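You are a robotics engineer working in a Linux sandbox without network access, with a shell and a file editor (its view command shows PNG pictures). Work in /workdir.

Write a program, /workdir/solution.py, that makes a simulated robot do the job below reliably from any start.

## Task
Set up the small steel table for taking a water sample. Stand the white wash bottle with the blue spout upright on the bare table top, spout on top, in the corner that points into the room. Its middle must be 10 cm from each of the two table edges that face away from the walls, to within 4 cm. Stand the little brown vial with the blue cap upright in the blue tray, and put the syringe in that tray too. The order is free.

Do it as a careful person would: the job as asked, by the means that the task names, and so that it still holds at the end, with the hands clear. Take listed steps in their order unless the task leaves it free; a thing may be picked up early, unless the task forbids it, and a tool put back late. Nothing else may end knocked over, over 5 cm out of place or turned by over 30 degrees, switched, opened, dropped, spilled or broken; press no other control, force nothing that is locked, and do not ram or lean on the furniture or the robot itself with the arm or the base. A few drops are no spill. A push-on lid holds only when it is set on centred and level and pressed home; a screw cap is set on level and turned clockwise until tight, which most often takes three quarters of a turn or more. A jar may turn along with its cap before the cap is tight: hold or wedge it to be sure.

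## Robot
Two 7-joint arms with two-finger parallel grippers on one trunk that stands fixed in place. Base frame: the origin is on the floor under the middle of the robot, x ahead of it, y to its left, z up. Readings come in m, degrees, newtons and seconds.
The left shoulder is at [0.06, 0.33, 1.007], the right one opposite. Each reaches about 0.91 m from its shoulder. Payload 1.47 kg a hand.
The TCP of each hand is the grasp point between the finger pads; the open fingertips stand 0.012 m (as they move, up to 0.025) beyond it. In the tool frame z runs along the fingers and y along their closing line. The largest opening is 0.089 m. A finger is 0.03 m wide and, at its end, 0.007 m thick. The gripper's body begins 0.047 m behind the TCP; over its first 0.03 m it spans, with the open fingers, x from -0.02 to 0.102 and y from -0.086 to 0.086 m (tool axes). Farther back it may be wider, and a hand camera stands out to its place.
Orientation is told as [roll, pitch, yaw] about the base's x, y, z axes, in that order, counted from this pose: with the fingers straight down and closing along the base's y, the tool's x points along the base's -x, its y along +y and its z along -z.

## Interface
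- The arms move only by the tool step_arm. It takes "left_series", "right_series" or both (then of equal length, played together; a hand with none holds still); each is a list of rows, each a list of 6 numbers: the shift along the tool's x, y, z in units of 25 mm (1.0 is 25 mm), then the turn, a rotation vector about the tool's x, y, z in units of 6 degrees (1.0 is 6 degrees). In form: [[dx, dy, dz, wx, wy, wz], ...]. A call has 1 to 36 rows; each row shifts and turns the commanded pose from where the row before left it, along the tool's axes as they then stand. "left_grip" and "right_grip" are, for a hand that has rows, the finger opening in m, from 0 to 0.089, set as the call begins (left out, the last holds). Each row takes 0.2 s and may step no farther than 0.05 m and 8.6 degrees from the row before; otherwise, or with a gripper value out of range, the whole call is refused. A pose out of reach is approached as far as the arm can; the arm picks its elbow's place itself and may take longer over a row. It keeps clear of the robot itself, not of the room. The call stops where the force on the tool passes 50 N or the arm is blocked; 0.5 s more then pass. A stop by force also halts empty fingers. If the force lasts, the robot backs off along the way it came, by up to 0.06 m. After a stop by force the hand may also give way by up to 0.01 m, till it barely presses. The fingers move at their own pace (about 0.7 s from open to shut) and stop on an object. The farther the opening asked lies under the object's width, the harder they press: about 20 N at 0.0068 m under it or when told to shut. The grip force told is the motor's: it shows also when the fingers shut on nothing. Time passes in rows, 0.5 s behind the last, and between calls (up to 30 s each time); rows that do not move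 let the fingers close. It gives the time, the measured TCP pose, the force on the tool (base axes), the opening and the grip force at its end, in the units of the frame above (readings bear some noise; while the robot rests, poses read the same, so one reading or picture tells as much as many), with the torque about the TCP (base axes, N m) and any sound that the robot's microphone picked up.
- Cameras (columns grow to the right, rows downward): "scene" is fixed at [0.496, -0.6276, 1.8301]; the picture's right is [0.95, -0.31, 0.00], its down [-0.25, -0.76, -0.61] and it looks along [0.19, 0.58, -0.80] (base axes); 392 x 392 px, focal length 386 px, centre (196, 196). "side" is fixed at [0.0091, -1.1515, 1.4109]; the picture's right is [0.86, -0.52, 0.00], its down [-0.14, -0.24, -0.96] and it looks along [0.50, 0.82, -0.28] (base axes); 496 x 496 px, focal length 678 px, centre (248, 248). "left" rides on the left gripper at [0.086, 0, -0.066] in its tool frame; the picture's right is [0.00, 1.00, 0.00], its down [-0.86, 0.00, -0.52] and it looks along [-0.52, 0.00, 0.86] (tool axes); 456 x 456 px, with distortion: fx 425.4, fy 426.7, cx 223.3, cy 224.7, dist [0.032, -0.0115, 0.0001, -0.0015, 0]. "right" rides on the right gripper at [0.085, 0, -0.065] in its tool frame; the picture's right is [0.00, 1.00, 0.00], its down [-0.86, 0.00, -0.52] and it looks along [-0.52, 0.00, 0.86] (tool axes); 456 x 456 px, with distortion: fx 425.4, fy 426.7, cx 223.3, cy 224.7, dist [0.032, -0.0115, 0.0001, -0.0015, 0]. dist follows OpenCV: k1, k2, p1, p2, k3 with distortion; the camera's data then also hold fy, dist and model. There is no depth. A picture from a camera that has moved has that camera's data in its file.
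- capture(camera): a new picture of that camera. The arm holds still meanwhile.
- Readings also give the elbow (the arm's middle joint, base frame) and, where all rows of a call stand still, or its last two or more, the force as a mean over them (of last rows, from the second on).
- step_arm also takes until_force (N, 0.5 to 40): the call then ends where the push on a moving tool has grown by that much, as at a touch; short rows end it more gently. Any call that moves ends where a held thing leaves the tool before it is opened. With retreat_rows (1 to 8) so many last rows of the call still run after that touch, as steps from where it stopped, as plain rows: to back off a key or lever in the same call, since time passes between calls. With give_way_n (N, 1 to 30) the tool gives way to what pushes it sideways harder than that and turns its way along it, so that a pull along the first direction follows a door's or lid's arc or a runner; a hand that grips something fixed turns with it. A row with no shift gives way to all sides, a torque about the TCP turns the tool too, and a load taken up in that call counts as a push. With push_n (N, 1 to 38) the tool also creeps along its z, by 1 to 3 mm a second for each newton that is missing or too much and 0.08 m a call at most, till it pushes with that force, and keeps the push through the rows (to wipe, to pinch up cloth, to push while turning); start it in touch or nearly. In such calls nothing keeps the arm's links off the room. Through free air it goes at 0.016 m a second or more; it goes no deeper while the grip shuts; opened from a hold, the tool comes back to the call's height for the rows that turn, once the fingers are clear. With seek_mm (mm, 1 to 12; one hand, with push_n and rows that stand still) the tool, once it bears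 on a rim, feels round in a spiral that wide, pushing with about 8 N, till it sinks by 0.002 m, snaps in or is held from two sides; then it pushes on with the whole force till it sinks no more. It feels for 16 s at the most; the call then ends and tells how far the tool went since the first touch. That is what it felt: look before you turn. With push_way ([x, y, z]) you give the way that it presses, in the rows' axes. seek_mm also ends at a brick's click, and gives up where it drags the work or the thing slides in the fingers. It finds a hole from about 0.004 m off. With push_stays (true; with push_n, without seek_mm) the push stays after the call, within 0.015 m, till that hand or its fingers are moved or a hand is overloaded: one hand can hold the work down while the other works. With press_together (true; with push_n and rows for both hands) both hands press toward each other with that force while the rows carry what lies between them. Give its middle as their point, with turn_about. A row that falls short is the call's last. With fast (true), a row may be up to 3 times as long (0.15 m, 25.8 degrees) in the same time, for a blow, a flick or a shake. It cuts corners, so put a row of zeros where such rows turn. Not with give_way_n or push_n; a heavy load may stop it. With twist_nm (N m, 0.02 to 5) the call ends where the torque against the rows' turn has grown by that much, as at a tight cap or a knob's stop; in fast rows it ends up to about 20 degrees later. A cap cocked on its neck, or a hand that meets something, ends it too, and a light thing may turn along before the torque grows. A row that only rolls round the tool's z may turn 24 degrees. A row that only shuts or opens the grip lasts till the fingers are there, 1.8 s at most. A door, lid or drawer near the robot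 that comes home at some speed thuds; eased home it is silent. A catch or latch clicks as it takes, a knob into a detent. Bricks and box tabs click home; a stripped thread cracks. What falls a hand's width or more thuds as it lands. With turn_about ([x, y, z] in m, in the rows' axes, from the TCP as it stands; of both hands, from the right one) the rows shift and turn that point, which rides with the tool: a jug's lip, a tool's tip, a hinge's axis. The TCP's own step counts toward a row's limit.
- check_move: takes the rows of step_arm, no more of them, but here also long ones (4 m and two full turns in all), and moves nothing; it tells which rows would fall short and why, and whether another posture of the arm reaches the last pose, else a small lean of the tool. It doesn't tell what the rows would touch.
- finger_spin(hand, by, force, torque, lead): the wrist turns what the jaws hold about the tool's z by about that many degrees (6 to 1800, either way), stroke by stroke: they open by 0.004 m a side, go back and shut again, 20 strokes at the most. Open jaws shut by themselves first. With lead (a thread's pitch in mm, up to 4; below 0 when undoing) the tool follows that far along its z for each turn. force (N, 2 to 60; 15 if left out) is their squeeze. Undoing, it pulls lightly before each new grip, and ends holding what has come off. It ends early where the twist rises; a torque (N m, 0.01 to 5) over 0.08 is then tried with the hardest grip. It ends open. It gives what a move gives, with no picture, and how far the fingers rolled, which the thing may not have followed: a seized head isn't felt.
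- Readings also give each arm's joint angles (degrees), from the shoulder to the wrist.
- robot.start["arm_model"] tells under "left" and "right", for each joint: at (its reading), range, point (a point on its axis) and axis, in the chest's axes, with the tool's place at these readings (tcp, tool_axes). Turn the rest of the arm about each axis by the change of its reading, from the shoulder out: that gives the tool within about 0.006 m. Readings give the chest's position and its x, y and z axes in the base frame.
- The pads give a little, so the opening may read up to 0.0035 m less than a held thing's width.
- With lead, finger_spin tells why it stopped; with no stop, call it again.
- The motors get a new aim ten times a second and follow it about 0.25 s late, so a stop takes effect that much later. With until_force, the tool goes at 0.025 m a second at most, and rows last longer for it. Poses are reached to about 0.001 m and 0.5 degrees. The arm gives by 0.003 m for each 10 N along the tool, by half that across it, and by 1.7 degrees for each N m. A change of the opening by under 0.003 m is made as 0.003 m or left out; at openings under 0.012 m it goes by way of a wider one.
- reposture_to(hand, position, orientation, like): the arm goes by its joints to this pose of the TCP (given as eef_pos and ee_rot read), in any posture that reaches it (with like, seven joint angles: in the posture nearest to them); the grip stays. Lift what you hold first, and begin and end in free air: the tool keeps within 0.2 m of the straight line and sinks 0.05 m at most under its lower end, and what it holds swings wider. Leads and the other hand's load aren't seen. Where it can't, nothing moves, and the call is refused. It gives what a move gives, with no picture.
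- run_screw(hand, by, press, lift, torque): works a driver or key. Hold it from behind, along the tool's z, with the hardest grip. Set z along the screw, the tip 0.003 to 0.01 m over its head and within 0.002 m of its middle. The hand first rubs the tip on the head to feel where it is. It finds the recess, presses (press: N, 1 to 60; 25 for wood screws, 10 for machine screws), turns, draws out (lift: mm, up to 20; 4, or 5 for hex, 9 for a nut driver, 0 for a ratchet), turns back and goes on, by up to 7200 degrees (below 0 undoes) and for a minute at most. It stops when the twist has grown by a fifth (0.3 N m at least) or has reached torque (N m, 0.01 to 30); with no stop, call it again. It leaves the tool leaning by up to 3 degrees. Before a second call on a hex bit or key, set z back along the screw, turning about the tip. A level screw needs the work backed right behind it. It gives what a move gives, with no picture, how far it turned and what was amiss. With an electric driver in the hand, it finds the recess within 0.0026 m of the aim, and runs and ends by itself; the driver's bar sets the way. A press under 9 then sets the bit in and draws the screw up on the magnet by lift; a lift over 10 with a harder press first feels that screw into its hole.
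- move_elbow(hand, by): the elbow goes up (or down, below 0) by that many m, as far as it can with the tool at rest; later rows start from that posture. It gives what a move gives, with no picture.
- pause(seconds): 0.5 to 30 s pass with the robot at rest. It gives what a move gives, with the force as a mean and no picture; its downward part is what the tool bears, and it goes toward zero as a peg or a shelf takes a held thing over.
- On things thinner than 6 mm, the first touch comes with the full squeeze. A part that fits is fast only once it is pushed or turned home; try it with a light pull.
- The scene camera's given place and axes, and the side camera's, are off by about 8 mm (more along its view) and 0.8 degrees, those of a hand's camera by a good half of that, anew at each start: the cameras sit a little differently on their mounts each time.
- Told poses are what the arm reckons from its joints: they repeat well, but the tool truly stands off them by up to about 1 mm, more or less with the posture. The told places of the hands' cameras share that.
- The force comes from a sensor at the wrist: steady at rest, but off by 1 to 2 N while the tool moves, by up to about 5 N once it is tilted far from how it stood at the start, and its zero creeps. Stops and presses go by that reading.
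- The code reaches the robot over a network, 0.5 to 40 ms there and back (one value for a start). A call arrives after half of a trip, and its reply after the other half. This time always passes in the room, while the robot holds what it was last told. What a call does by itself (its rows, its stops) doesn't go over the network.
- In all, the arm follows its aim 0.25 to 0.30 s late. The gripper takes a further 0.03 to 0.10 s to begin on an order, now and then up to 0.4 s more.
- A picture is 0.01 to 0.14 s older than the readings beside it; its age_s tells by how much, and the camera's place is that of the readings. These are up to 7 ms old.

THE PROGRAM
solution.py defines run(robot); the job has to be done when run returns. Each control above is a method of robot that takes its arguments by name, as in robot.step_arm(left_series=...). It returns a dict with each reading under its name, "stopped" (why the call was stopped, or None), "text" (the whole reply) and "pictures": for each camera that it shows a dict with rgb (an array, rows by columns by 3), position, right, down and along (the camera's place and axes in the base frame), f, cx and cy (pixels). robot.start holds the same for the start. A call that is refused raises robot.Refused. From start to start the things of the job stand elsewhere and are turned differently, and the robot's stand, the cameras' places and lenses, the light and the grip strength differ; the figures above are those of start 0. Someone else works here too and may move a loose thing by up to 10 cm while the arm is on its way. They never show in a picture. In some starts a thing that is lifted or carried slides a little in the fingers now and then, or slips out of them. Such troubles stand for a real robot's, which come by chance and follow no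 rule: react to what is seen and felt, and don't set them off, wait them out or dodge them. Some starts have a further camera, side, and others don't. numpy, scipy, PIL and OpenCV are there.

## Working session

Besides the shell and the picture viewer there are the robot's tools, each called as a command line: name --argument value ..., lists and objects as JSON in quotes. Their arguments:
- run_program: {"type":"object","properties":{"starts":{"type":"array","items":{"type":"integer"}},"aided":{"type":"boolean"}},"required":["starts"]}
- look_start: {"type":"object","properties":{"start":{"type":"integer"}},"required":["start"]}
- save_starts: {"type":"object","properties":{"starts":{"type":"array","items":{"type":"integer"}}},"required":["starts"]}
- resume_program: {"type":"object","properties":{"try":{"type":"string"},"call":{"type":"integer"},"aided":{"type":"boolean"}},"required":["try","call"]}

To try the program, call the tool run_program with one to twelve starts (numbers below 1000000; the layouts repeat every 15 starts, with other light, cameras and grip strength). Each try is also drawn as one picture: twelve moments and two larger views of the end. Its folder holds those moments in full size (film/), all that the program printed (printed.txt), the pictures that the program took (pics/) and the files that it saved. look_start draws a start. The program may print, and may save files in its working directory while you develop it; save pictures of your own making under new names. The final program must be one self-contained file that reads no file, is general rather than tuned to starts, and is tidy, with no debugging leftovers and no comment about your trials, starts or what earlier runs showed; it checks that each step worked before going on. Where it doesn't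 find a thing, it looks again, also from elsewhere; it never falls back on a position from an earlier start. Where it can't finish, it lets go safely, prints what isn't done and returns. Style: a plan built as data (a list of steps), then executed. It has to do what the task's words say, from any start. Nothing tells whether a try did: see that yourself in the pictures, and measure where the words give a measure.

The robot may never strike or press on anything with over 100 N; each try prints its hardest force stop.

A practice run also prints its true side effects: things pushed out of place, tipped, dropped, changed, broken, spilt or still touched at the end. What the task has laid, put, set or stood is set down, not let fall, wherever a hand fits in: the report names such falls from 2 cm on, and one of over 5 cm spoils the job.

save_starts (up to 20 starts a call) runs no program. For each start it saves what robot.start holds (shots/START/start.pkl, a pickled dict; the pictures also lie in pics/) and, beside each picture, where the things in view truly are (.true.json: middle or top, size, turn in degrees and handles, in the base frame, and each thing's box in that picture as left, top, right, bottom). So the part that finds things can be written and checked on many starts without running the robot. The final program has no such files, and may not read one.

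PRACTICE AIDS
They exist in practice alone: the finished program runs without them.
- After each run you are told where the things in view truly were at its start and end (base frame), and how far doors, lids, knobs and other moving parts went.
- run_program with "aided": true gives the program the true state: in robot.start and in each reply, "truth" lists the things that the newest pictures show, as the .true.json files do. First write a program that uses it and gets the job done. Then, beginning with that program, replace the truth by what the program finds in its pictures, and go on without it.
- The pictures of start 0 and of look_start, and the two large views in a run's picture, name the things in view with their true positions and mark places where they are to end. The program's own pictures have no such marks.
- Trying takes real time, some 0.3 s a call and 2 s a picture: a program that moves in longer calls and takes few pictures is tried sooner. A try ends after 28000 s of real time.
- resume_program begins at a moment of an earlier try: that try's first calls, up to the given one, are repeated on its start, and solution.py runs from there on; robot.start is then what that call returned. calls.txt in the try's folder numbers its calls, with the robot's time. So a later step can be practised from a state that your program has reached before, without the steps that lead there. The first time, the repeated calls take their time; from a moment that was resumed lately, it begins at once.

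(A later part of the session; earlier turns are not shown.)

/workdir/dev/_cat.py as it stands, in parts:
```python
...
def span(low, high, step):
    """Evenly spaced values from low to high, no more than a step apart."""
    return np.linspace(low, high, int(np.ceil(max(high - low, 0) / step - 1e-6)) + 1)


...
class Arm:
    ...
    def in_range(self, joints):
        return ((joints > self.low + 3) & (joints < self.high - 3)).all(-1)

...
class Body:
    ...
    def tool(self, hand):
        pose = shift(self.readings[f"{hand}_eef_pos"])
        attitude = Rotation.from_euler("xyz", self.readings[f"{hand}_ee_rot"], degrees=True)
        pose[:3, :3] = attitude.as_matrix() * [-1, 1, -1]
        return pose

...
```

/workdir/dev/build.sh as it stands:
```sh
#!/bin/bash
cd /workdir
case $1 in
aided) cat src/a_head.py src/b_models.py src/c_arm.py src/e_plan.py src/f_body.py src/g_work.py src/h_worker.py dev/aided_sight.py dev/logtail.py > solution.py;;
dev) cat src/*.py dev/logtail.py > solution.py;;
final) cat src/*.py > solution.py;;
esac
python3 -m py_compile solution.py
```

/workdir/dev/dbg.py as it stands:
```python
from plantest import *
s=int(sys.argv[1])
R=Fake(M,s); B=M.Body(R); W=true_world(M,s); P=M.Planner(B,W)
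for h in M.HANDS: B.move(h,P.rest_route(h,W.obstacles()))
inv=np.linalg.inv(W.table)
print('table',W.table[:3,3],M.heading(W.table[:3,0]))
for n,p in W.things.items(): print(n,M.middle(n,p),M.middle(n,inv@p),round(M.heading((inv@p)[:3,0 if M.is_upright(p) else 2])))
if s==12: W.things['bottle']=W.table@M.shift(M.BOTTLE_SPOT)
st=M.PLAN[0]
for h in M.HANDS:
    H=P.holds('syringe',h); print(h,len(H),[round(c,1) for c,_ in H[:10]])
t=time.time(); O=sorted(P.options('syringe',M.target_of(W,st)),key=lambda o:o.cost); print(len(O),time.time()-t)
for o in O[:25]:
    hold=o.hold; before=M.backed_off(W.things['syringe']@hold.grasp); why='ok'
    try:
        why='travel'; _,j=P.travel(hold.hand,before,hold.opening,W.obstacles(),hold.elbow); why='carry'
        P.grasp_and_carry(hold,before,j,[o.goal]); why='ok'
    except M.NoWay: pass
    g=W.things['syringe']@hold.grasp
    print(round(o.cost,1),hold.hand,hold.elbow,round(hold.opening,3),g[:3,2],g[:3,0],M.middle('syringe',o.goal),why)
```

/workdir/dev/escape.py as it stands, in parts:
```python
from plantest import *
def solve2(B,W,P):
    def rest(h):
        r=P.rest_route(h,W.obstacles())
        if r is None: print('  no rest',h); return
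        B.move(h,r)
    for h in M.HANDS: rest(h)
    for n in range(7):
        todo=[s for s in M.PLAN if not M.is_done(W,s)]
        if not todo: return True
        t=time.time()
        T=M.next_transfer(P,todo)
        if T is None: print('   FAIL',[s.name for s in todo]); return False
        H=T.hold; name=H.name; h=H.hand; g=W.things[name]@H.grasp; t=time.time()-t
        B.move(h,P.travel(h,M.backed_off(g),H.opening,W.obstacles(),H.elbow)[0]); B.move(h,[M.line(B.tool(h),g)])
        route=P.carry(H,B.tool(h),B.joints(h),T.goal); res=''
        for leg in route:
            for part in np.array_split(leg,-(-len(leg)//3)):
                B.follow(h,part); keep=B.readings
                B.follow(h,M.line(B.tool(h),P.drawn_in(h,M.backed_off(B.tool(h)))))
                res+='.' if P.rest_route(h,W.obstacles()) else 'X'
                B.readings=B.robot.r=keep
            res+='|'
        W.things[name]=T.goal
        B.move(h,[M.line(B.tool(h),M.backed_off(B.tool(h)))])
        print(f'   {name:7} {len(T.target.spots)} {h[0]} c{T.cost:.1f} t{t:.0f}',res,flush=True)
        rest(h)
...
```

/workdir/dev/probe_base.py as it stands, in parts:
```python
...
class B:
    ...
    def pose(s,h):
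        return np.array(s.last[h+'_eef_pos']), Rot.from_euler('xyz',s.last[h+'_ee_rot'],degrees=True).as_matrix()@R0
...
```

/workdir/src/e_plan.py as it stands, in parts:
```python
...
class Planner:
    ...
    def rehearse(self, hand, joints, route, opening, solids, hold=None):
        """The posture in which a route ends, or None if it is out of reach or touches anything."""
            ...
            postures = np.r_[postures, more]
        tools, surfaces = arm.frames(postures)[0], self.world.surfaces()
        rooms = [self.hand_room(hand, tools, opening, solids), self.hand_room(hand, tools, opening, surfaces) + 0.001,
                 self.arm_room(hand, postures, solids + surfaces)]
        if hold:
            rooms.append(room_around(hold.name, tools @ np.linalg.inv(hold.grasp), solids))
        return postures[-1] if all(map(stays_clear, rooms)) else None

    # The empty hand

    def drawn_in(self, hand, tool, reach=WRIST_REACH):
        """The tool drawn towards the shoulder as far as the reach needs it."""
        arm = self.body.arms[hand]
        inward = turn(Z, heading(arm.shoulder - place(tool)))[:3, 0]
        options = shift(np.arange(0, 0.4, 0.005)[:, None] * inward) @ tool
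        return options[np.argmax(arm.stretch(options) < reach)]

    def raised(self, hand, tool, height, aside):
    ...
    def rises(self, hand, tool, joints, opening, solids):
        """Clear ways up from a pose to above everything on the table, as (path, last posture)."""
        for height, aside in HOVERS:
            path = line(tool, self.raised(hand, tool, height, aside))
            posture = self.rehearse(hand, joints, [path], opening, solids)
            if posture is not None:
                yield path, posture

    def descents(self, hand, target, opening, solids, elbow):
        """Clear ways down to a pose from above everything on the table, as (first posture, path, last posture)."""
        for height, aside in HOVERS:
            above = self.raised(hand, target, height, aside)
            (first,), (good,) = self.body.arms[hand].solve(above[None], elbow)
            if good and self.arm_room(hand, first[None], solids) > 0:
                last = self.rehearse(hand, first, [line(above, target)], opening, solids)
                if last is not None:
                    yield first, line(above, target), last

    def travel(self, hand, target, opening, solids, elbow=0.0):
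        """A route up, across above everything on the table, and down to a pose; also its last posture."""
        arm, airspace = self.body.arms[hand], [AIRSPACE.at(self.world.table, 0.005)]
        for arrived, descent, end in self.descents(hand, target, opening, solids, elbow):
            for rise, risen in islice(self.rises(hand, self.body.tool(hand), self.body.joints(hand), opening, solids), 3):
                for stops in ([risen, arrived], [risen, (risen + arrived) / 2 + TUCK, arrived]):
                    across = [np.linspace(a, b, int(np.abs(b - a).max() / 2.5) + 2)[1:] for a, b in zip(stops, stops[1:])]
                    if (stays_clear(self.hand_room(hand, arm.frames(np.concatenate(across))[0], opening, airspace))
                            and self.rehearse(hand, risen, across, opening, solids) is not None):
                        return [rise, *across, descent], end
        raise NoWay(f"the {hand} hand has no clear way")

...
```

```bash
cd /workdir/dev && export OMP_NUM_THREADS=1; python3 dbg.py 1; python3 dbg.py 14 | head -16
```

```text
table [0.785 0.007 0.85 ] -45.000000000000014
bottle [ 0.867 -0.333  0.965] [ 0.298 -0.182  0.115] 147
vial [0.525 0.15  0.88 ] [-0.285 -0.083  0.03 ] 72
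tray [0.894 0.118 0.85 ] [-0.001  0.156  0.   ] 77
syringe [0.735 0.286 0.861] [-0.233  0.162  0.011] -173
glasses [ 0.98  -0.145  0.85 ] [0.245 0.03  0.   ] 0
left 198 [np.float64(0.2), np.float64(0.2), np.float64(0.4), np.float64(0.6), np.float64(0.6), np.float64(0.6), np.float64(0.6), np.float64(0.6), np.float64(0.7), np.float64(0.8)]
right 0 []
19 1.303408145904541
3.9 left -40.0 0.046 [ 0.394 -0.308 -0.866] [ 0.682 -0.533  0.5  ] [0.834 0.101 0.865] travel
3.9 left -40.0 0.046 [ 0.468 -0.213 -0.858] [ 0.64  -0.588  0.495] [0.86  0.097 0.865] carry
4.0 left -40.0 0.046 [ 0.468 -0.213 -0.858] [ 0.64  -0.588  0.495] [0.86  0.097 0.865] carry
4.2 left -40.0 0.046 [ 0.468 -0.213 -0.858] [ 0.64  -0.588  0.495] [0.86  0.097 0.865] travel
4.3 left -40.0 0.034 [ 0.394 -0.308 -0.866] [ 0.682 -0.533  0.5  ] [0.834 0.101 0.865] travel
4.5 left -40.0 0.046 [ 0.394 -0.308 -0.866] [ 0.682 -0.533  0.5  ] [0.834 0.101 0.865] travel
5.0 left -40.0 0.034 [ 0.541 -0.12  -0.832] [ 0.598 -0.642  0.481] [0.86  0.097 0.865] carry
5.1 left -40.0 0.034 [ 0.541 -0.12  -0.832] [ 0.598 -0.642  0.481] [0.86  0.097 0.865] ok
5.5 left -40.0 0.046 [ 0.32  -0.403 -0.858] [ 0.725 -0.478  0.495] [0.843 0.086 0.865] travel
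5.6 left -40.0 0.046 [ 0.507 -0.396 -0.766] [ 0.604 -0.472  0.643] [0.869 0.082 0.865] travel
5.7 left 0.0 0.046 [ 0.572 -0.312 -0.759] [ 0.549 -0.542  0.637] [0.86  0.097 0.865] travel
5.9 left -75.0 0.034 [ 0.32  -0.403 -0.858] [ 0.725 -0.478  0.495] [0.843 0.086 0.865] travel
6.0 left -40.0 0.034 [ 0.507 -0.396 -0.766] [ 0.604 -0.472  0.643] [0.869 0.082 0.865] travel
6.0 left -75.0 0.046 [ 0.32  -0.403 -0.858] [ 0.725 -0.478  0.495] [0.843 0.086 0.865] travel
6.1 left 0.0 0.034 [ 0.572 -0.312 -0.759] [ 0.549 -0.542  0.637] [0.86  0.097 0.865] travel
7.4 left -40.0 0.034 [ 0.541 -0.12  -0.832] [-0.598  0.642 -0.481] [0.851 0.112 0.865] carry
7.5 left -40.0 0.034 [ 0.541 -0.12  -0.832] [-0.598  0.642 -0.481] [0.851 0.112 0.865] carry
7.9 left 0.0 0.046 [ 0.572 -0.312 -0.759] [ 0.549 -0.542  0.637] [0.869 0.082 0.865] travel
8.3 left 0.0 0.034 [ 0.572 -0.312 -0.759] [ 0.549 -0.542  0.637] [0.869 0.082 0.865] travel
table [ 0.785 -0.064  0.85 ] -45.000000000000014
bottle [ 0.619 -0.086  0.965] [-0.102 -0.133  0.115] 91
vial [ 0.711 -0.077  0.88 ] [-0.043 -0.062  0.03 ] -173
tray [0.865 0.041 0.85 ] [-0.018  0.131  0.   ] 81
syringe [0.684 0.257 0.861] [-0.298  0.156  0.011] 65
glasses [ 0.964 -0.231  0.85 ] [0.245 0.008 0.   ] 0
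left 242 [np.float64(0.6), np.float64(0.7), np.float64(0.7), np.float64(0.7), np.float64(0.7), np.float64(0.8), np.float64(0.8), np.float64(0.9), np.float64(0.9), np.float64(0.9)]
right 72 [np.float64(1.2), np.float64(1.3), np.float64(1.4), np.float64(1.4), np.float64(1.5), np.float64(1.6), np.float64(1.7), np.float64(1.7), np.float64(1.8), np.float64(1.8)]
45 3.353116035461426
3.0 left -40.0 0.046 [ 0.429  0.284 -0.858] [0.838 0.231 0.495] [0.833 0.017 0.865] carry
3.1 left -40.0 0.046 [ 0.429  0.284 -0.858] [0.838 0.231 0.495] [0.833 0.017 0.865] ok
3.2 left -40.0 0.046 [ 0.429  0.284 -0.858] [0.838 0.231 0.495] [0.833 0.017 0.865] carry
3.5 left -40.0 0.046 [ 0.429  0.284 -0.858] [0.838 0.231 0.495] [0.822 0.032 0.865] ok
3.7 left -40.0 0.046 [ 0.429  0.284 -0.858] [0.838 0.231 0.495] [0.822 0.032 0.865] carry
3.7 left -40.0 0.046 [ 0.429  0.284 -0.858] [0.838 0.231 0.495] [0.822 0.032 0.865] carry
3.8 left -75.0 0.046 [ 0.47   0.171 -0.866] [0.814 0.296 0.5  ] [0.833 0.017 0.865] carry
```

```bash
cd /workdir/dev && sed -e "s/res+='.' if P.rest_route(h,W.obstacles()) else 'X'/ok=P.rest_route(h,W.obstacles()); res+='.' if ok else 'X'; (ok or why(P,B,W,h))/" -e "s/^def solve2/def why(P,B,W,h):\n    S=W.obstacles(); arm=B.arms[h]; op=0.089; print(B.tool(h),B.joints(h))\n    for height,aside in M.HOVERS:\n        path=M.line(B.tool(h),P.raised(h,B.tool(h),height,aside)); q=arm.follow(B.joints(h),path)\n        if q is None: print(height,aside,'no follow'); continue\n        q=np.r_[B.joints(h)[None],q]; T=arm.frames(q)[0]; print(op,height,aside,P.hand_room(h,T,op,S),P.arm_room(h,q,S),q[-1])\ndef solve2/" escape.py > dbg.py && OMP_NUM_THREADS=1 python3 dbg.py 10
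```

```text
start 10
   syringe 117 l c0.2 t6 ...|......|...|
   vial    117 l c0.0 t3 ...|........|...|
[[ 0.33   0.267  0.906  0.642]
 [ 0.091 -0.964  0.251 -0.129]
 [ 0.94   0.    -0.342  1.101]
 [ 0.     0.     0.     1.   ]] [ 90.86    4.402 -70.056 132.964   8.831 -24.339  -2.318]
0.3 0.0 no follow
0.38 0.0 no follow
0.3 0.07 no follow
0.3 0.14 no follow
0.48 0.0 no follow
   bottle  9 r c0.5 t1 .|....X.......|.|
```

```bash
cd /workdir && cat > dev/ed.py <<'E'
def sub(p,a,b,n=1):
    p='/workdir/'+p; s=open(p).read(); assert s.count(a)>=1,(p,a); open(p,'w').write(s.replace(a,b,n))
E
cd dev; python3 - <<'E'
from ed import sub
sub('src/e_plan.py','''    def descents(self''','''    def ways_up(self, hand, opening, solids):
        """A few clear ways up from where the hand is: straight ones, or else by raising the arm at the shoulder."""
        joints = self.body.joints(hand)
        yield from islice(self.rises(hand, self.body.tool(hand), joints, opening, solids), 3)
        for angle in (15, 30):
            postures = joints - np.outer(span(0, angle, 2.5)[1:], np.eye(7)[1])
            if self.body.arms[hand].in_range(postures[-1]) and self.is_clear(hand, joints, [postures], opening, solids):
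                yield postures, postures[-1]

    def descents(self''')
sub('src/e_plan.py','''in islice(self.rises(hand, self.body.tool(hand), self.body.joints(hand), opening, solids), 3):''','''in self.ways_up(hand, opening, solids):''')
sub('src/e_plan.py','''and self.rehearse(hand, risen, across, opening, solids) is not None):''','''and self.is_clear(hand, risen, across, opening, solids)):''')
sub('src/e_plan.py','''    # The empty hand
''','''    def is_clear(self, hand, joints, route, opening, solids):
        return self.rehearse(hand, joints, route, opening, solids) is not None

    # The empty hand
''')
E
OMP_NUM_THREADS=1 python3 escape.py 10; ./build.sh dev
```

```text
start 10
   syringe 117 l c0.2 t6 ...|......|...|
   vial    117 l c0.0 t3 ...|........|...|
   bottle  9 r c0.5 t1 .|............|.|
```

run_program --starts '[106,107,109,110,112,113,114,116,117,118,119,111]' --aided true

```text
start 106: the program ran to its end; ended at 520 s after 269 calls; force stops 0; side effects: wash bottle tipped; wash bottle on the floor; picture: runs/011_start106/film.png
truly, at the start (base frame, m): sample vial middle [0.525, 0.15, 0.88], turned 27.0 degrees; blue parts tray top [0.894, 0.118, 0.854], turned 32.0 degrees; filter syringe middle [0.735, 0.286, 0.861], turned 142.0 degrees; wash bottle middle [0.867, -0.333, 0.965], turned 102.0 degrees; service table top [0.785, 0.007, 0.85], turned 135.0 degrees; water polisher flush button middle [0.433, 0.462, 1.06], slid to -0.0 (shut 0.0, open 0.003); water polisher power switch middle [0.346, 0.544, 1.06], turned to 90.0 degrees (shut 0.0, open 90.0); water polisher feed valve middle [0.341, 0.51, 0.951], turned to 90.0 degrees (shut 0.0, open 90.0)
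truly, at the end (base frame, m): sample vial middle [0.881, 0.133, 0.884], turned 157.0 degrees; blue parts tray top [0.895, 0.118, 0.854], turned 32.0 degrees; filter syringe middle [0.871, 0.081, 0.865], turned 165.0 degrees; wash bottle middle [0.599, -0.554, 0.036], turned 65.0 degrees; service table top [0.785, 0.007, 0.85], turned 135.0 degrees; water polisher flush button middle [0.433, 0.462, 1.06], slid to -0.0 (shut 0.0, open 0.003); water polisher power switch middle [0.346, 0.544, 1.06], turned to 90.0 degrees (shut 0.0, open 90.0); water polisher feed valve middle [0.341, 0.51, 0.951], turned to 90.0 degrees (shut 0.0, open 90.0)
truly, parts that move: water polisher flush button slides from 0 (shut) to 3 (open) mm: -0 at the start, -0 to -0 on the way, -0 at the end; water polisher power switch turns from 0 (shut) to 90 (open) degrees: 90 at the start, 90 to 90 on the way, 90 at the end; water polisher feed valve turns from 0 (shut) to 90 (open) degrees: 90 at the start, 90 to 90 on the way, 90 at the end
br Trying anew: the vial isn't where it was.
sl Trying anew: the left hand didn't get there: stopped in row 12 (left hand): the held thing left the tool; the commanded pose is now the measured one.
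sl vl Not done: the wash bottle doesn't stand in the free corner.
real 1166

start 107: the program ran to its end; ended at 295 s after 170 calls; force stops 0; side effects: none; picture: runs/011_start107/film.png
truly, at the start (base frame, m): sample vial middle [0.49, -0.105, 0.88], turned 97.0 degrees; blue parts tray top [0.788, 0.009, 0.854], turned 23.0 degrees; filter syringe middle [0.627, 0.159, 0.861], turned 57.0 degrees; wash bottle middle [0.7, -0.23, 0.965], turned -42.0 degrees; service table top [0.75, -0.028, 0.85], turned 135.0 degrees; water polisher flush button middle [0.398, 0.426, 1.06], slid to -0.0 (shut 0.0, open 0.003); water polisher power switch middle [0.31, 0.509, 1.06], turned to 90.0 degrees (shut 0.0, open 90.0); water polisher feed valve middle [0.305, 0.475, 0.951], turned to 90.0 degrees (shut 0.0, open 90.0)
truly, at the end (base frame, m): sample vial middle [0.741, 0.026, 0.884], turned 98.0 degrees; blue parts tray top [0.788, 0.009, 0.854], turned 23.0 degrees; filter syringe middle [0.743, -0.029, 0.865], turned -16.0 degrees; wash bottle middle [0.452, 0.021, 0.965], turned -1.0 degrees; service table top [0.75, -0.028, 0.85], turned 135.0 degrees; water polisher flush button middle [0.398, 0.426, 1.06], slid to -0.0 (shut 0.0, open 0.003); water polisher power switch middle [0.31, 0.509, 1.06], turned to 90.0 degrees (shut 0.0, open 90.0); water polisher feed valve middle [0.305, 0.475, 0.951], turned to 90.0 degrees (shut 0.0, open 90.0)
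truly, parts that move: water polisher flush button slides from 0 (shut) to 3 (open) mm: -0 at the start, -0 to -0 on the way, -0 at the end; water polisher power switch turns from 0 (shut) to 90 (open) degrees: 90 at the start, 90 to 90 on the way, 90 at the end; water polisher feed valve turns from 0 (shut) to 90 (open) degrees: 90 at the start, 90 to 90 on the way, 90 at the end
sr Trying anew: the syringe isn't where it should be.
sl vl br The table is set up.
real 724

start 109: the program ran to its end; ended at 238 s after 136 calls; force stops 0; side effects: none; picture: runs/011_start109/film.png
truly, at the start (base frame, m): sample vial middle [0.504, 0.063, 0.88], turned 113.0 degrees; blue parts tray top [0.811, 0.036, 0.854], turned 45.0 degrees; filter syringe middle [0.545, -0.025, 0.861], turned 50.0 degrees; wash bottle middle [0.831, -0.396, 0.965], turned -60.0 degrees; service table top [0.75, -0.099, 0.85], turned 135.0 degrees; water polisher flush button middle [0.398, 0.355, 1.06], slid to -0.0 (shut 0.0, open 0.003); water polisher power switch middle [0.31, 0.438, 1.06], turned to 90.0 degrees (shut 0.0, open 90.0); water polisher feed valve middle [0.305, 0.404, 0.951], turned to 90.0 degrees (shut 0.0, open 90.0)
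truly, at the end (base frame, m): sample vial middle [0.734, 0.028, 0.884], turned 102.0 degrees; blue parts tray top [0.811, 0.036, 0.854], turned 45.0 degrees; filter syringe middle [0.77, -0.008, 0.865], turned 15.0 degrees; wash bottle middle [0.449, -0.054, 0.965], turned -29.0 degrees; service table top [0.75, -0.099, 0.85], turned 135.0 degrees; water polisher flush button middle [0.398, 0.355, 1.06], slid to -0.0 (shut 0.0, open 0.003); water polisher power switch middle [0.31, 0.438, 1.06], turned to 90.0 degrees (shut 0.0, open 90.0); water polisher feed valve middle [0.305, 0.404, 0.951], turned to 90.0 degrees (shut 0.0, open 90.0)
truly, parts that move: water polisher flush button slides from 0 (shut) to 3 (open) mm: -0 at the start, -0 to -0 on the way, -0 at the end; water polisher power switch turns from 0 (shut) to 90 (open) degrees: 90 at the start, 90 to 90 on the way, 90 at the end; water polisher feed valve turns from 0 (shut) to 90 (open) degrees: 90 at the start, 90 to 90 on the way, 90 at the end
sr vl br The table is set up.
real 583

start 110: the program ran to its end; ended at 265 s after 150 calls; force stops 0; side effects: none; picture: runs/011_start110/film.png
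truly, at the start (base frame, m): sample vial middle [0.606, 0.054, 0.88], turned -56.0 degrees; blue parts tray top [0.846, 0.151, 0.854], turned 58.0 degrees; filter syringe middle [0.672, 0.291, 0.861], turned -63.0 degrees; wash bottle middle [0.839, -0.339, 0.965], turned -106.0 degrees; service table top [0.785, 0.007, 0.85], turned 135.0 degrees; water polisher flush button middle [0.433, 0.462, 1.06], slid to -0.0 (shut 0.0, open 0.003); water polisher power switch middle [0.346, 0.544, 1.06], turned to 90.0 degrees (shut 0.0, open 90.0); water polisher feed valve middle [0.341, 0.51, 0.951], turned to 90.0 degrees (shut 0.0, open 90.0)
truly, at the end (base frame, m): sample vial middle [0.786, 0.118, 0.884], turned 34.0 degrees; blue parts tray top [0.846, 0.151, 0.854], turned 58.0 degrees; filter syringe middle [0.848, 0.1, 0.868], turned -94.0 degrees; wash bottle middle [0.484, 0.051, 0.965], turned -56.0 degrees; service table top [0.785, 0.007, 0.85], turned 135.0 degrees; water polisher flush button middle [0.433, 0.462, 1.06], slid to -0.0 (shut 0.0, open 0.003); water polisher power switch middle [0.346, 0.544, 1.06], turned to 90.0 degrees (shut 0.0, open 90.0); water polisher feed valve middle [0.341, 0.51, 0.951], turned to 90.0 degrees (shut 0.0, open 90.0)
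truly, parts that move: water polisher flush button slides from 0 (shut) to 3 (open) mm: -0 at the start, -0 to -0 on the way, -0 at the end; water polisher power switch turns from 0 (shut) to 90 (open) degrees: 90 at the start, 90 to 90 on the way, 90 at the end; water polisher feed valve turns from 0 (shut) to 90 (open) degrees: 90 at the start, 90 to 90 on the way, 90 at the end
sl Trying anew: the left hand didn't get there: stopped in row 12 (left hand): the held thing left the tool; the commanded pose is now the measured one.
br vl The table is set up.
real 658

start 112: the program ran to its end; ended at 259 s after 138 calls; force stops 0; side effects: none; picture: runs/011_start112/film.png
truly, at the start (base frame, m): sample vial middle [0.553, -0.191, 0.88], turned -94.0 degrees; blue parts tray top [0.669, -0.02, 0.854], turned -137.0 degrees; filter syringe middle [0.551, 0.179, 0.861], turned 122.0 degrees; wash bottle middle [0.841, -0.172, 0.965], turned -84.0 degrees; service table top [0.75, -0.028, 0.85], turned 135.0 degrees; water polisher flush button middle [0.398, 0.426, 1.06], slid to -0.0 (shut 0.0, open 0.003)
truly, at the end (base frame, m): sample vial middle [0.61, -0.073, 0.884], turned -92.0 degrees; blue parts tray top [0.669, -0.02, 0.854], turned -137.0 degrees; filter syringe middle [0.673, -0.017, 0.865], turned 150.0 degrees; wash bottle middle [0.448, 0.018, 0.965], turned -69.0 degrees; service table top [0.75, -0.028, 0.85], turned 135.0 degrees; water polisher flush button middle [0.398, 0.426, 1.06], slid to -0.0 (shut 0.0, open 0.003); water polisher power switch middle [0.31, 0.509, 1.06], turned to 90.0 degrees (shut 0.0, open 90.0); water polisher feed valve middle [0.305, 0.475, 0.951], turned to 90.0 degrees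 (shut 0.0, open 90.0)
truly, parts that move: water polisher flush button slides from 0 (shut) to 3 (open) mm: -0 at the start, -0 to -0 on the way, -0 at the end; water polisher feed valve turns from 0 (shut) to 90 (open) degrees: 90 at the start, 90 to 90 on the way, 90 at the end; water polisher power switch turns from 0 (shut) to 90 (open) degrees: 90 at the start, 90 to 90 on the way, 90 at the end
sl vr Trying anew: the vial isn't where it should be.
br The table is set up.
real 650

start 113: the program ran to its end; ended at 374 s after 208 calls; force stops 0; side effects: wash bottle tipped; wash bottle on the floor; wash bottle was dropped, not set down; picture: runs/011_start113/film.png
truly, at the start (base frame, m): sample vial middle [0.552, -0.139, 0.88], turned -139.0 degrees; blue parts tray top [0.817, 0.076, 0.854], turned 42.0 degrees; filter syringe middle [0.436, -0.089, 0.861], turned 167.0 degrees; wash bottle middle [0.845, -0.431, 0.965], turned 137.0 degrees; service table top [0.75, -0.099, 0.85], turned 135.0 degrees; water polisher feed valve middle [0.305, 0.404, 0.951], turned to 90.0 degrees (shut 0.0, open 90.0)
truly, at the end (base frame, m): sample vial middle [0.859, 0.083, 0.884], turned -82.0 degrees; blue parts tray top [0.817, 0.076, 0.854], turned 42.0 degrees; filter syringe middle [0.79, 0.043, 0.865], turned 165.0 degrees; wash bottle middle [-0.218, -0.55, 0.035], turned 176.0 degrees; service table top [0.75, -0.099, 0.85], turned 135.0 degrees; water polisher power switch middle [0.31, 0.438, 1.06], turned to 90.0 degrees (shut 0.0, open 90.0); water polisher feed valve middle [0.305, 0.404, 0.951], turned to 90.0 degrees (shut 0.0, open 90.0)
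truly, parts that move: water polisher feed valve turns from 0 (shut) to 90 (open) degrees: 90 at the start, 90 to 90 on the way, 90 at the end; water polisher power switch turns from 0 (shut) to 90 (open) degrees: 90 at the start, 90 to 90 on the way, 90 at the end
sl vl br Trying anew: the right hand didn't get there: stopped in row 14 (right hand): the held thing left the tool; the commanded pose is now the measured one.
br Trying anew: the right hand didn't get there: stopped in row 13 (right hand): the held thing left the tool; the commanded pose is now the measured one.
Not done: the wash bottle doesn't stand in the free corner.
real 880

start 114: the program ran to its end; ended at 250 s after 137 calls; force stops 0; side effects: none; picture: runs/011_start114/film.png
truly, at the start (base frame, m): sample vial middle [0.347, -0.256, 0.88], turned 80.0 degrees; blue parts tray top [0.555, -0.486, 0.854], turned 99.0 degrees; filter syringe middle [0.75, -0.277, 0.861], turned 130.0 degrees; wash bottle middle [0.27, -0.508, 0.965], turned 172.0 degrees; service table top [0.51, -0.55, 0.85], turned 90.0 degrees; water polisher power switch middle [0.579, 0.14, 1.06], turned to 90.0 degrees (shut 0.0, open 90.0); water polisher feed valve middle [0.552, 0.12, 0.951], turned to 90.0 degrees (shut 0.0, open 90.0); parts tray middle [0.555, -0.486, 0.885], turned 99.0 degrees
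truly, at the end (base frame, m): sample vial middle [0.551, -0.545, 0.884], turned 33.0 degrees; blue parts tray top [0.555, -0.486, 0.854], turned 99.0 degrees; filter syringe middle [0.556, -0.464, 0.865], turned 165.0 degrees; wash bottle middle [0.325, -0.301, 0.965], turned -153.0 degrees; water polisher door middle [0.583, 0.336, 1.062], turned to 0.0 degrees (shut 0.0, open 110.0); water polisher power switch middle [0.579, 0.14, 1.06], turned to 90.0 degrees (shut 0.0, open 90.0)
truly, parts that move: water polisher power switch turns from 0 (shut) to 90 (open) degrees: 90 at the start, 90 to 90 on the way, 90 at the end; water polisher feed valve turns from 0 (shut) to 90 (open) degrees: 90 at the start, 90 to 90 on the way, 90 at the end; water polisher door turns from 0 (shut) to 110 (open) degrees: 0 at the start, 0 to 0 on the way, 0 at the end
sr vr br The table is set up.
real 610

start 116: the program ran to its end; ended at 426 s after 248 calls; force stops 0; side effects: none; picture: runs/011_start116/film.png
truly, at the start (base frame, m): sample vial middle [0.469, 0.033, 0.88], turned -40.0 degrees; blue parts tray top [0.783, 0.127, 0.854], turned -152.0 degrees; filter syringe middle [0.669, 0.307, 0.861], turned -92.0 degrees; wash bottle middle [0.847, -0.359, 0.965], turned -111.0 degrees; service table top [0.75, -0.028, 0.85], turned 135.0 degrees; water polisher flush button middle [0.398, 0.426, 1.06], slid to -0.0 (shut 0.0, open 0.003); water polisher power switch middle [0.31, 0.509, 1.06], turned to 90.0 degrees (shut 0.0, open 90.0); water polisher feed valve middle [0.305, 0.475, 0.951], turned to 90.0 degrees (shut 0.0, open 90.0)
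truly, at the end (base frame, m): sample vial middle [0.77, 0.161, 0.884], turned -55.0 degrees; blue parts tray top [0.783, 0.127, 0.854], turned -152.0 degrees; filter syringe middle [0.725, 0.116, 0.865], turned 165.0 degrees; wash bottle middle [0.449, 0.015, 0.965], turned -29.0 degrees; service table top [0.75, -0.028, 0.85], turned 135.0 degrees; water polisher flush button middle [0.398, 0.426, 1.06], slid to -0.0 (shut 0.0, open 0.003); water polisher power switch middle [0.31, 0.509, 1.06], turned to 90.0 degrees (shut 0.0, open 90.0); water polisher feed valve middle [0.305, 0.475, 0.951], turned to 90.0 degrees (shut 0.0, open 90.0)
truly, parts that move: water polisher flush button slides from 0 (shut) to 3 (open) mm: -0 at the start, -0 to -0 on the way, -0 at the end; water polisher power switch turns from 0 (shut) to 90 (open) degrees: 90 at the start, 90 to 90 on the way, 90 at the end; water polisher feed valve turns from 0 (shut) to 90 (open) degrees: 90 at the start, 90 to 90 on the way, 90 at the end
sl Trying anew: the syringe isn't where it should be.
sl vl br Trying anew: the syringe isn't where it was.
br Trying anew: the right hand didn't get there: stopped in row 2 (right hand): the held thing left the tool; the commanded pose is now the measured one.
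br The table is set up.
real 929

start 117: the program ran to its end; ended at 662 s after 343 calls; force stops 0; side effects: wash bottle tipped; picture: runs/011_start117/film.png
truly, at the start (base frame, m): sample vial middle [0.529, 0.165, 0.88], turned 1.0 degrees; blue parts tray top [0.827, 0.115, 0.854], turned 45.0 degrees; filter syringe middle [0.749, 0.369, 0.861], turned 139.0 degrees; wash bottle middle [0.882, -0.21, 0.965], turned -177.0 degrees; service table top [0.785, 0.007, 0.85], turned 135.0 degrees; water polisher flush button middle [0.433, 0.462, 1.06], slid to -0.0 (shut 0.0, open 0.003); water polisher power switch middle [0.346, 0.544, 1.06], turned to 90.0 degrees (shut 0.0, open 90.0)
truly, at the end (base frame, m): sample vial middle [0.861, 0.159, 0.884], turned -110.0 degrees; blue parts tray top [0.859, 0.135, 0.854], turned 50.0 degrees; filter syringe middle [0.848, 0.092, 0.865], turned -178.0 degrees; wash bottle middle [0.75, -0.1, 0.885], turned -102.0 degrees; service table top [0.785, 0.007, 0.85], turned 135.0 degrees; water polisher flush button middle [0.433, 0.462, 1.06], slid to -0.0 (shut 0.0, open 0.003); water polisher power switch middle [0.346, 0.544, 1.06], turned to 90.0 degrees (shut 0.0, open 90.0); water polisher feed valve middle [0.341, 0.51, 0.951], turned to 90.0 degrees (shut 0.0, open 90.0)
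truly, parts that move: water polisher flush button slides from 0 (shut) to 3 (open) mm: -0 at the start, -0 to -0 on the way, -0 at the end; water polisher power switch turns from 0 (shut) to 90 (open) degrees: 90 at the start, 90 to 90 on the way, 90 at the end; water polisher feed valve turns from 0 (shut) to 90 (open) degrees: 90 at the start, 90 to 90 on the way, 90 at the end
br Trying anew: the vial isn't where it was.
br Trying anew: the vial isn't where it was.
sl sl vl Trying anew: the left hand didn't get there: stopped in row 4 (left hand): the arm was blocked; the commanded pose is now the measured one.
Trying anew: the left hand didn't get there: stopped in row 3 (left hand): the arm was blocked (hand on something outside); the commanded pose is now the measured one.
Trying anew: the left hand didn't get there: stopped in row 3 (left hand): the arm was blocked; the commanded pose is now the measured one.
vl Not done: the wash bottle doesn't stand in the free corner.
real 1473

start 118: the program ran to its end; ended at 227 s after 126 calls; force stops 0; side effects: none; picture: runs/011_start118/film.png
truly, at the start (base frame, m): sample vial middle [0.576, -0.004, 0.88], turned -118.0 degrees; blue parts tray top [0.81, 0.132, 0.854], turned -121.0 degrees; filter syringe middle [0.631, 0.287, 0.861], turned 165.0 degrees; wash bottle middle [0.53, -0.134, 0.965], turned -126.0 degrees; service table top [0.75, -0.028, 0.85], turned 135.0 degrees; water polisher flush button middle [0.398, 0.426, 1.06], slid to -0.0 (shut 0.0, open 0.003); water polisher power switch middle [0.31, 0.509, 1.06], turned to 90.0 degrees (shut 0.0, open 90.0); water polisher feed valve middle [0.305, 0.475, 0.951], turned to 90.0 degrees (shut 0.0, open 90.0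)
truly, at the end (base frame, m): sample vial middle [0.832, 0.164, 0.884], turned -88.0 degrees; blue parts tray top [0.81, 0.132, 0.854], turned -121.0 degrees; filter syringe middle [0.792, 0.094, 0.865], turned 120.0 degrees; wash bottle middle [0.444, 0.015, 0.965], turned -119.0 degrees; service table top [0.75, -0.028, 0.85], turned 135.0 degrees; water polisher flush button middle [0.398, 0.426, 1.06], slid to -0.0 (shut 0.0, open 0.003); water polisher power switch middle [0.31, 0.509, 1.06], turned to 90.0 degrees (shut 0.0, open 90.0); water polisher feed valve middle [0.305, 0.475, 0.951], turned to 90.0 degrees (shut 0.0, open 90.0)
truly, parts that move: water polisher flush button slides from 0 (shut) to 3 (open) mm: -0 at the start, -0 to -0 on the way, -0 at the end; water polisher power switch turns from 0 (shut) to 90 (open) degrees: 90 at the start, 90 to 90 on the way, 90 at the end; water polisher feed valve turns from 0 (shut) to 90 (open) degrees: 90 at the start, 90 to 90 on the way, 90 at the end
sl vl bl The table is set up.
real 553

start 119: the program ran to its end; ended at 337 s after 173 calls; force stops 0; side effects: none; picture: runs/011_start119/film.png
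truly, at the start (base frame, m): sample vial middle [0.711, -0.077, 0.88], turned 142.0 degrees; blue parts tray top [0.865, 0.041, 0.854], turned 36.0 degrees; filter syringe middle [0.684, 0.257, 0.861], turned 20.0 degrees; wash bottle middle [0.619, -0.086, 0.965], turned 46.0 degrees; service table top [0.785, -0.064, 0.85], turned 135.0 degrees; water polisher power switch middle [0.346, 0.473, 1.06], turned to 90.0 degrees (shut 0.0, open 90.0); water polisher feed valve middle [0.341, 0.44, 0.951], turned to 90.0 degrees (shut 0.0, open 90.0)
truly, at the end (base frame, m): sample vial middle [0.778, -0.006, 0.884], turned 143.0 degrees; blue parts tray top [0.866, 0.041, 0.854], turned 36.0 degrees; filter syringe middle [0.838, 0.016, 0.865], turned -60.0 degrees; wash bottle middle [0.487, -0.01, 0.965], turned 55.0 degrees; service table top [0.785, -0.064, 0.85], turned 135.0 degrees; water polisher power switch middle [0.346, 0.473, 1.06], turned to 90.0 degrees (shut 0.0, open 90.0); water polisher feed valve middle [0.341, 0.44, 0.951], turned to 90.0 degrees (shut 0.0, open 90.0)
truly, parts that move: water polisher power switch turns from 0 (shut) to 90 (open) degrees: 90 at the start, 90 to 90 on the way, 90 at the end; water polisher feed valve turns from 0 (shut) to 90 (open) degrees: 90 at the start, 90 to 90 on the way, 90 at the end
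bl Trying anew: the vial isn't where it was.
br sl vr The table is set up.
real 816

start 111: the program ran to its end; ended at 282 s after 153 calls; force stops 0; side effects: none; picture: runs/011_start111/film.png
truly, at the start (base frame, m): sample vial middle [0.494, 0.146, 0.88], turned 31.0 degrees; blue parts tray top [0.793, 0.028, 0.854], turned -37.0 degrees; filter syringe middle [0.528, 0.078, 0.861], turned -160.0 degrees; wash bottle middle [0.803, -0.296, 0.965], turned -21.0 degrees; service table top [0.75, -0.028, 0.85], turned 135.0 degrees; water polisher flush button middle [0.398, 0.426, 1.06], slid to -0.0 (shut 0.0, open 0.003); water polisher power switch middle [0.31, 0.509, 1.06], turned to 90.0 degrees (shut 0.0, open 90.0); water polisher feed valve middle [0.305, 0.475, 0.951], turned to 90.0 degrees (shut 0.0, open 90.0)
truly, at the end (base frame, m): sample vial middle [0.786, 0.016, 0.884], turned 1.0 degrees; blue parts tray top [0.793, 0.028, 0.854], turned -37.0 degrees; filter syringe middle [0.775, 0.067, 0.865], turned -180.0 degrees; wash bottle middle [0.45, 0.018, 0.965], turned 29.0 degrees; service table top [0.75, -0.028, 0.85], turned 135.0 degrees; water polisher flush button middle [0.398, 0.426, 1.06], slid to -0.0 (shut 0.0, open 0.003); water polisher power switch middle [0.31, 0.509, 1.06], turned to 90.0 degrees (shut 0.0, open 90.0); water polisher feed valve middle [0.305, 0.475, 0.951], turned to 90.0 degrees (shut 0.0, open 90.0)
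truly, parts that move: water polisher flush button slides from 0 (shut) to 3 (open) mm: -0 at the start, -0 to -0 on the way, -0 at the end; water polisher power switch turns from 0 (shut) to 90 (open) degrees: 90 at the start, 90 to 90 on the way, 90 at the end; water polisher feed valve turns from 0 (shut) to 90 (open) degrees: 90 at the start, 90 to 90 on the way, 90 at the end
sl Trying anew: the left hand didn't get there: stopped in row 12 (left hand): the force on the tool changed by as much as was asked; the commanded pose now lies on the row's line, as far along as the tool got.
sl vr br The table is set up.
real 701
```

```bash
cd /workdir; cat > dev/lg.sh <<'E'
#!/bin/bash
# lg.sh RUN [from] [to] : compact debug log
grep -v -E "'(left|right)_grip': 0.089|^    #[0-9]+ capture" /workdir/runs/$1/debug.txt | sed -e 's/stopped in row/STOP/; s/the force on the tool changed by as much.*/touch/; s/the commanded pose.*//; s/(left hand)//; s/(right hand)//; s/^ *//' | cut -c1-170 | sed -n "${2:-1},${3:-999}p"
E
chmod +x dev/lg.sh; dev/lg.sh 011_start106 1 60
```

```text
SURVEY
truth vial [0.525, 0.15, 0.88] 27.0 0
truth tray [0.894, 0.118, 0.854] 32.0 None
truth syringe [0.735, 0.286, 0.861] 142.0 0
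truth bottle [0.867, -0.333, 0.965] 102.0 0
truth glasses [0.98, -0.145, 0.872] 135.0 0
table [0.7862 0.0073 0.85  ] -44.9 6 views [ 3.4 -1.1 -4.2] [ 1.5  2.4 -1.4]
find tray 6v 0.74 [0.894 0.12  0.85 ] up 32
find bottle 6v 0.80 [ 0.87  -0.338  0.965] up 103
find glasses 6v 0.79 [ 0.98  -0.145  0.85 ] up -46
find syringe 6v 0.65 [0.736 0.287 0.861] lying 142
find vial 6v 0.69 [0.525 0.151 0.88 ] up 0
TRANSFER bottle right cost 0.4 tilt 70 op 0.076 el 0.0 to [0.482 0.056 0.965]
#28 t69.1 right {'right_grip': 0.076} z 1.3067 w 0.076 g 0.0 F [0.1, 0.1, 0.0]  
find bottle 1v 0.87 [ 0.868 -0.338  0.965] up 101
find bottle 1v 0.78 [ 0.868 -0.339  0.965] up 103
#36 t80.8 right {'until_force': 6.0} z 1.0189 w 0.076 g 0.2 F [0.1, -0.5, 0.2]  
find bottle 1v 0.78 [ 0.868 -0.337  0.965] up 104
#38 t82.7 right {'right_grip': 0.0} z 1.0191 w 0.0457 g 28.2 F [0.1, 0.3, 0.0]  
truth bottle [0.477, 0.058, 0.989] 149.0 1
#44 t102.4 right {} z 1.0451 w 0.0 g 20.9 F [0.2, -0.1, -0.3] STOP 19 : the held thing left the tool; 
#45 t104.5 right {'right_grip': 0.076} z 1.0443 w 0.076 g 0.2 F [0.0, -0.4, 0.0]  
!! move_thing the vial isn't where it was
SURVEY
truth bottle [0.599, -0.554, 0.036] 65.0 91
table [0.7867 0.0076 0.85  ] -44.87 6 views [ 4.  -0.7 -3.9] [ 1.1  3.  -1. ]
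find tray 6v 0.73 [0.894 0.119 0.85 ] up 32
find bottle 6v 0.12 [ 0.868 -0.337  0.965] up 104
find glasses 6v 0.79 [ 0.981 -0.144  0.85 ] up -45
find syringe 6v 0.68 [0.736 0.286 0.861] lying 143
find vial 6v 0.64 [0.525 0.15  0.88 ] up 0
find bottle 12v 0.10 [ 0.868 -0.337  0.965] up 104
TRANSFER syringe left cost 0.7 tilt 0 op 0.046 el 0.0 to [0.638 0.057 0.861]
#103 t237.3 left {'left_grip': 0.046} z 1.3072 w 0.0457 g 0.1 F [0.4, -0.7, -0.1]  
find syringe 1v 0.63 [0.734 0.288 0.861] lying 142
find syringe 1v 0.67 [0.735 0.287 0.861] lying 142
find syringe 1v 0.52 [0.735 0.287 0.861] lying 142
#113 t250.8 left {'until_force': 6.0} z 0.8762 w 0.0457 g 0.1 F [0.2, -0.4, -0.1]  
find syringe 1v 0.53 [0.734 0.287 0.861] lying 143
#115 t252.5 left {'left_grip': 0.0} z 0.8767 w 0.0158 g 27.9 F [0.2, -0.3, 0.0]  
#117 t256.5 left {} z 0.8984 w 0.0 g 23.1 F [0.0, -0.3, -0.2] STOP 12 : the held thing left the tool; 
#118 t257.6 left {'left_grip': 0.046} z 0.8986 w 0.0457 g 0.1 F [0.1, -0.2, -0.3]  
!! move_thing the left hand didn't get there: STOP 12 : the held thing left the tool; 
SURVEY
truth syringe [0.623, 0.223, 0.861] 163.0 0
table [0.7868 0.007  0.85  ] -44.88 6 views [ 3.5 -0.5 -3.5] [ 1.   2.3 -1.5]
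find tray 6v 0.74 [0.894 0.118 0.85 ] up 32
find bottle 6v 0.03
find glasses 6v 0.79 [ 0.981 -0.144  0.85 ] up -46
find syringe 6v 0.76 [0.624 0.223 0.861] lying 163
find vial 6v 0.62 [0.526 0.151 0.88 ] up 0
find bottle 12v 0.03
TRANSFER syringe left cost 3.0 tilt 40 op 0.046 el 40.0 to [0.87  0.082 0.865]
#173 t348.9 left {'left_grip': 0.046} z 1.3069 w 0.0457 g 0.0 F [0.1, -0.5, -0.4]  
find syringe 1v 0.84 [0.623 0.224 0.861] lying 164
find syringe 1v 0.76 [0.624 0.224 0.861] lying 163
find syringe 1v 0.75 [0.622 0.224 0.861] lying 163
#182 t360.1 left {'until_force': 6.0} z 0.8782 w 0.0457 g 0.1 F [0.3, -0.2, -0.2]  
find syringe 1v 0.73 [0.622 0.225 0.861] lying 163
#184 t361.5 left {'left_grip': 0.0} z 0.879 w 0.0158 g 27.6 F [0.8, -0.7, 2.2]  
```

View /workdir/runs/011_start106/film.png

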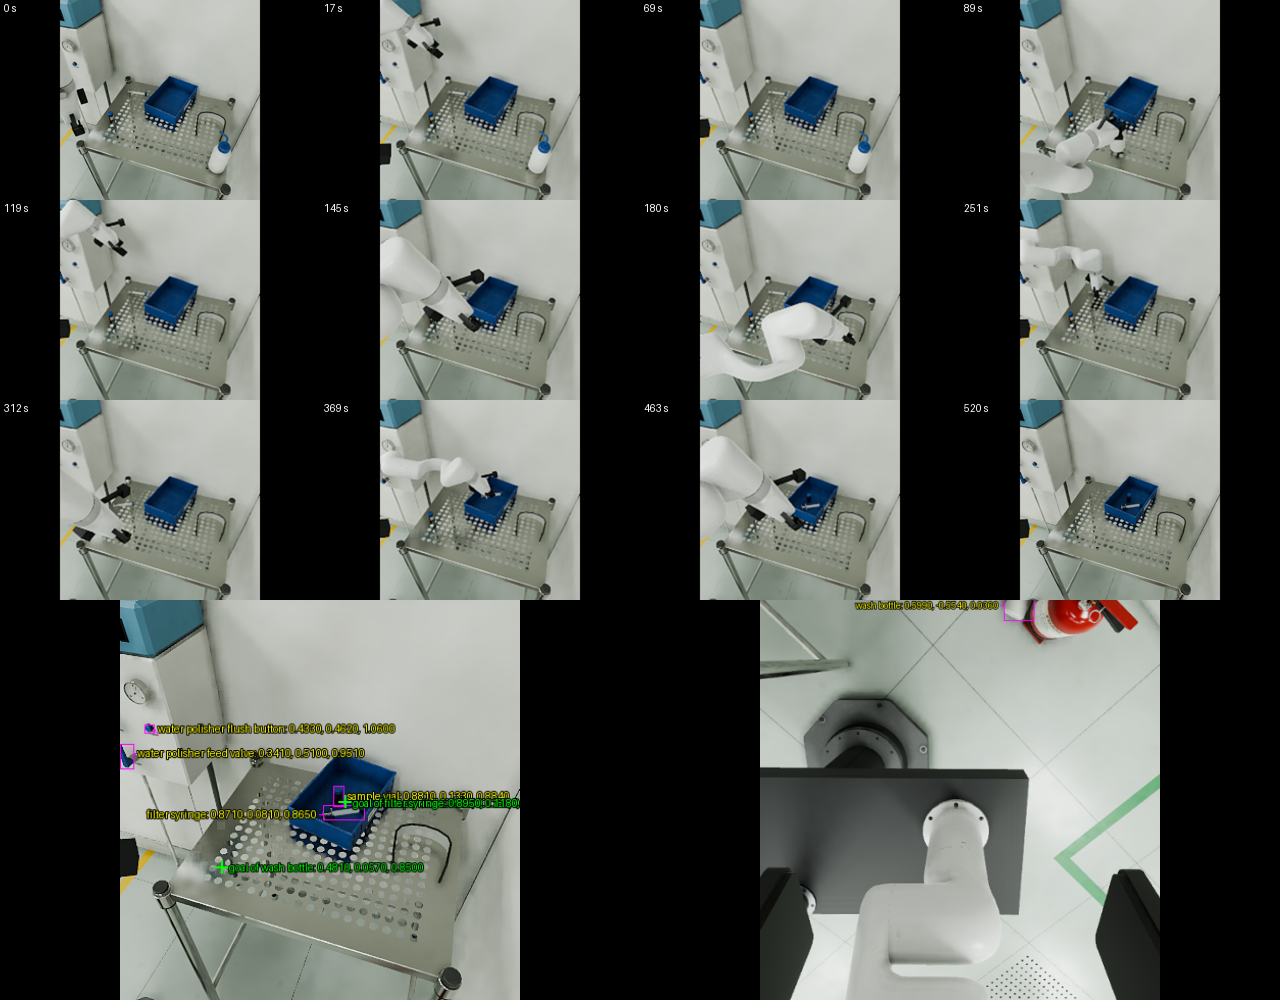

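```bash
cd /workdir && dev/lg.sh 011_start113 | sed -n '/TRANSFER bottle/,$p' | grep -v -E "find (tray|glasses|syringe|vial)" | head -50
```

```text
TRANSFER bottle right cost 1.0 tilt 80 op 0.076 el 0.0 to [ 0.446 -0.051  0.965]
#78 t161.6 right {'right_grip': 0.076} z 1.3072 w 0.076 g 0.1 F [-0.3, -0.1, 0.2]  
find bottle 1v 0.85 [ 0.848 -0.437  0.965] up 137
find bottle 1v 0.75 [ 0.849 -0.437  0.965] up 138
#86 t174.7 right {'until_force': 6.0} z 1.0161 w 0.076 g 0.0 F [-0.5, -0.1, 0.9]  
find bottle 1v 0.84 [ 0.846 -0.436  0.965] up 140
#88 t176.5 right {'right_grip': 0.0} z 1.0163 w 0.0461 g 22.9 F [-0.5, 1.2, 0.8]  
#90 t180.6 right {} z 1.0464 w 0.0088 g 22.9 F [-0.4, -0.7, 1.3] STOP 14 : the held thing left the tool; 
#91 t182.1 right {'until_force': 3.0} z 1.046 w 0.0085 g 23.1 F [-0.8, -0.3, 1.4] STOP 5 : touch
#92 t183.5 right {'until_force': 3.0} z 1.046 w 0.0085 g 22.6 F [-1.0, -0.5, 1.5] STOP 4 : touch
touch 29.7 mm
#93 t184.6 right {'right_grip': 0.076} z 1.0463 w 0.0756 g 0.1 F [-0.5, -0.2, 0.7]  
!! move_thing the right hand didn't get there: STOP 14 : the held thing left the tool; 
SURVEY
truth bottle [0.709, -0.307, 0.965] 165.0 0
table [ 0.7503 -0.1003  0.85  ] -45.17 6 views [-5.7 -3.4 -4.7] [-1.   1.8 -6.4]
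find bottle 6v 0.76 [ 0.714 -0.312  0.965] up 161
TRANSFER bottle right cost 1.0 tilt 80 op 0.076 el 0.0 to [ 0.446 -0.05   0.965]
#133 t257.9 right {'right_grip': 0.076} z 1.3067 w 0.0756 g 0.2 F [-0.3, 0.0, 0.4]  
find bottle 1v 0.86 [ 0.713 -0.311  0.965] up 169
find bottle 1v 0.77 [ 0.712 -0.309  0.965] up 168
#141 t268.5 right {'until_force': 6.0} z 1.0163 w 0.0756 g 0.1 F [-0.6, -0.4, 1.1]  
find bottle 1v 0.83 [ 0.712 -0.31   0.965] up 167
#143 t270.3 right {'right_grip': 0.0} z 1.0165 w 0.0455 g 23.5 F [-0.7, -1.1, 1.1]  
#145 t274.1 right {} z 1.0421 w 0.0 g 16.6 F [-0.5, -0.4, 0.9] STOP 13 : the held thing left the tool; 
#146 t275.5 right {'right_grip': 0.076} z 1.0423 w 0.0756 g 0.0 F [-0.6, -0.3, 0.9]  
!! move_thing the right hand didn't get there: STOP 13 : the held thing left the tool; 
SURVEY
truth bottle [-0.218, -0.55, 0.035] 176.0 91
table [ 0.7505 -0.1005  0.85  ] -45.18 6 views [-5.8 -3.2 -5.1] [-1.2  1.5 -6. ]
find bottle 6v 0.11 [ 0.712 -0.31   0.965] up 167
find bottle 12v 0.10 [ 0.712 -0.31   0.965] up 167
```

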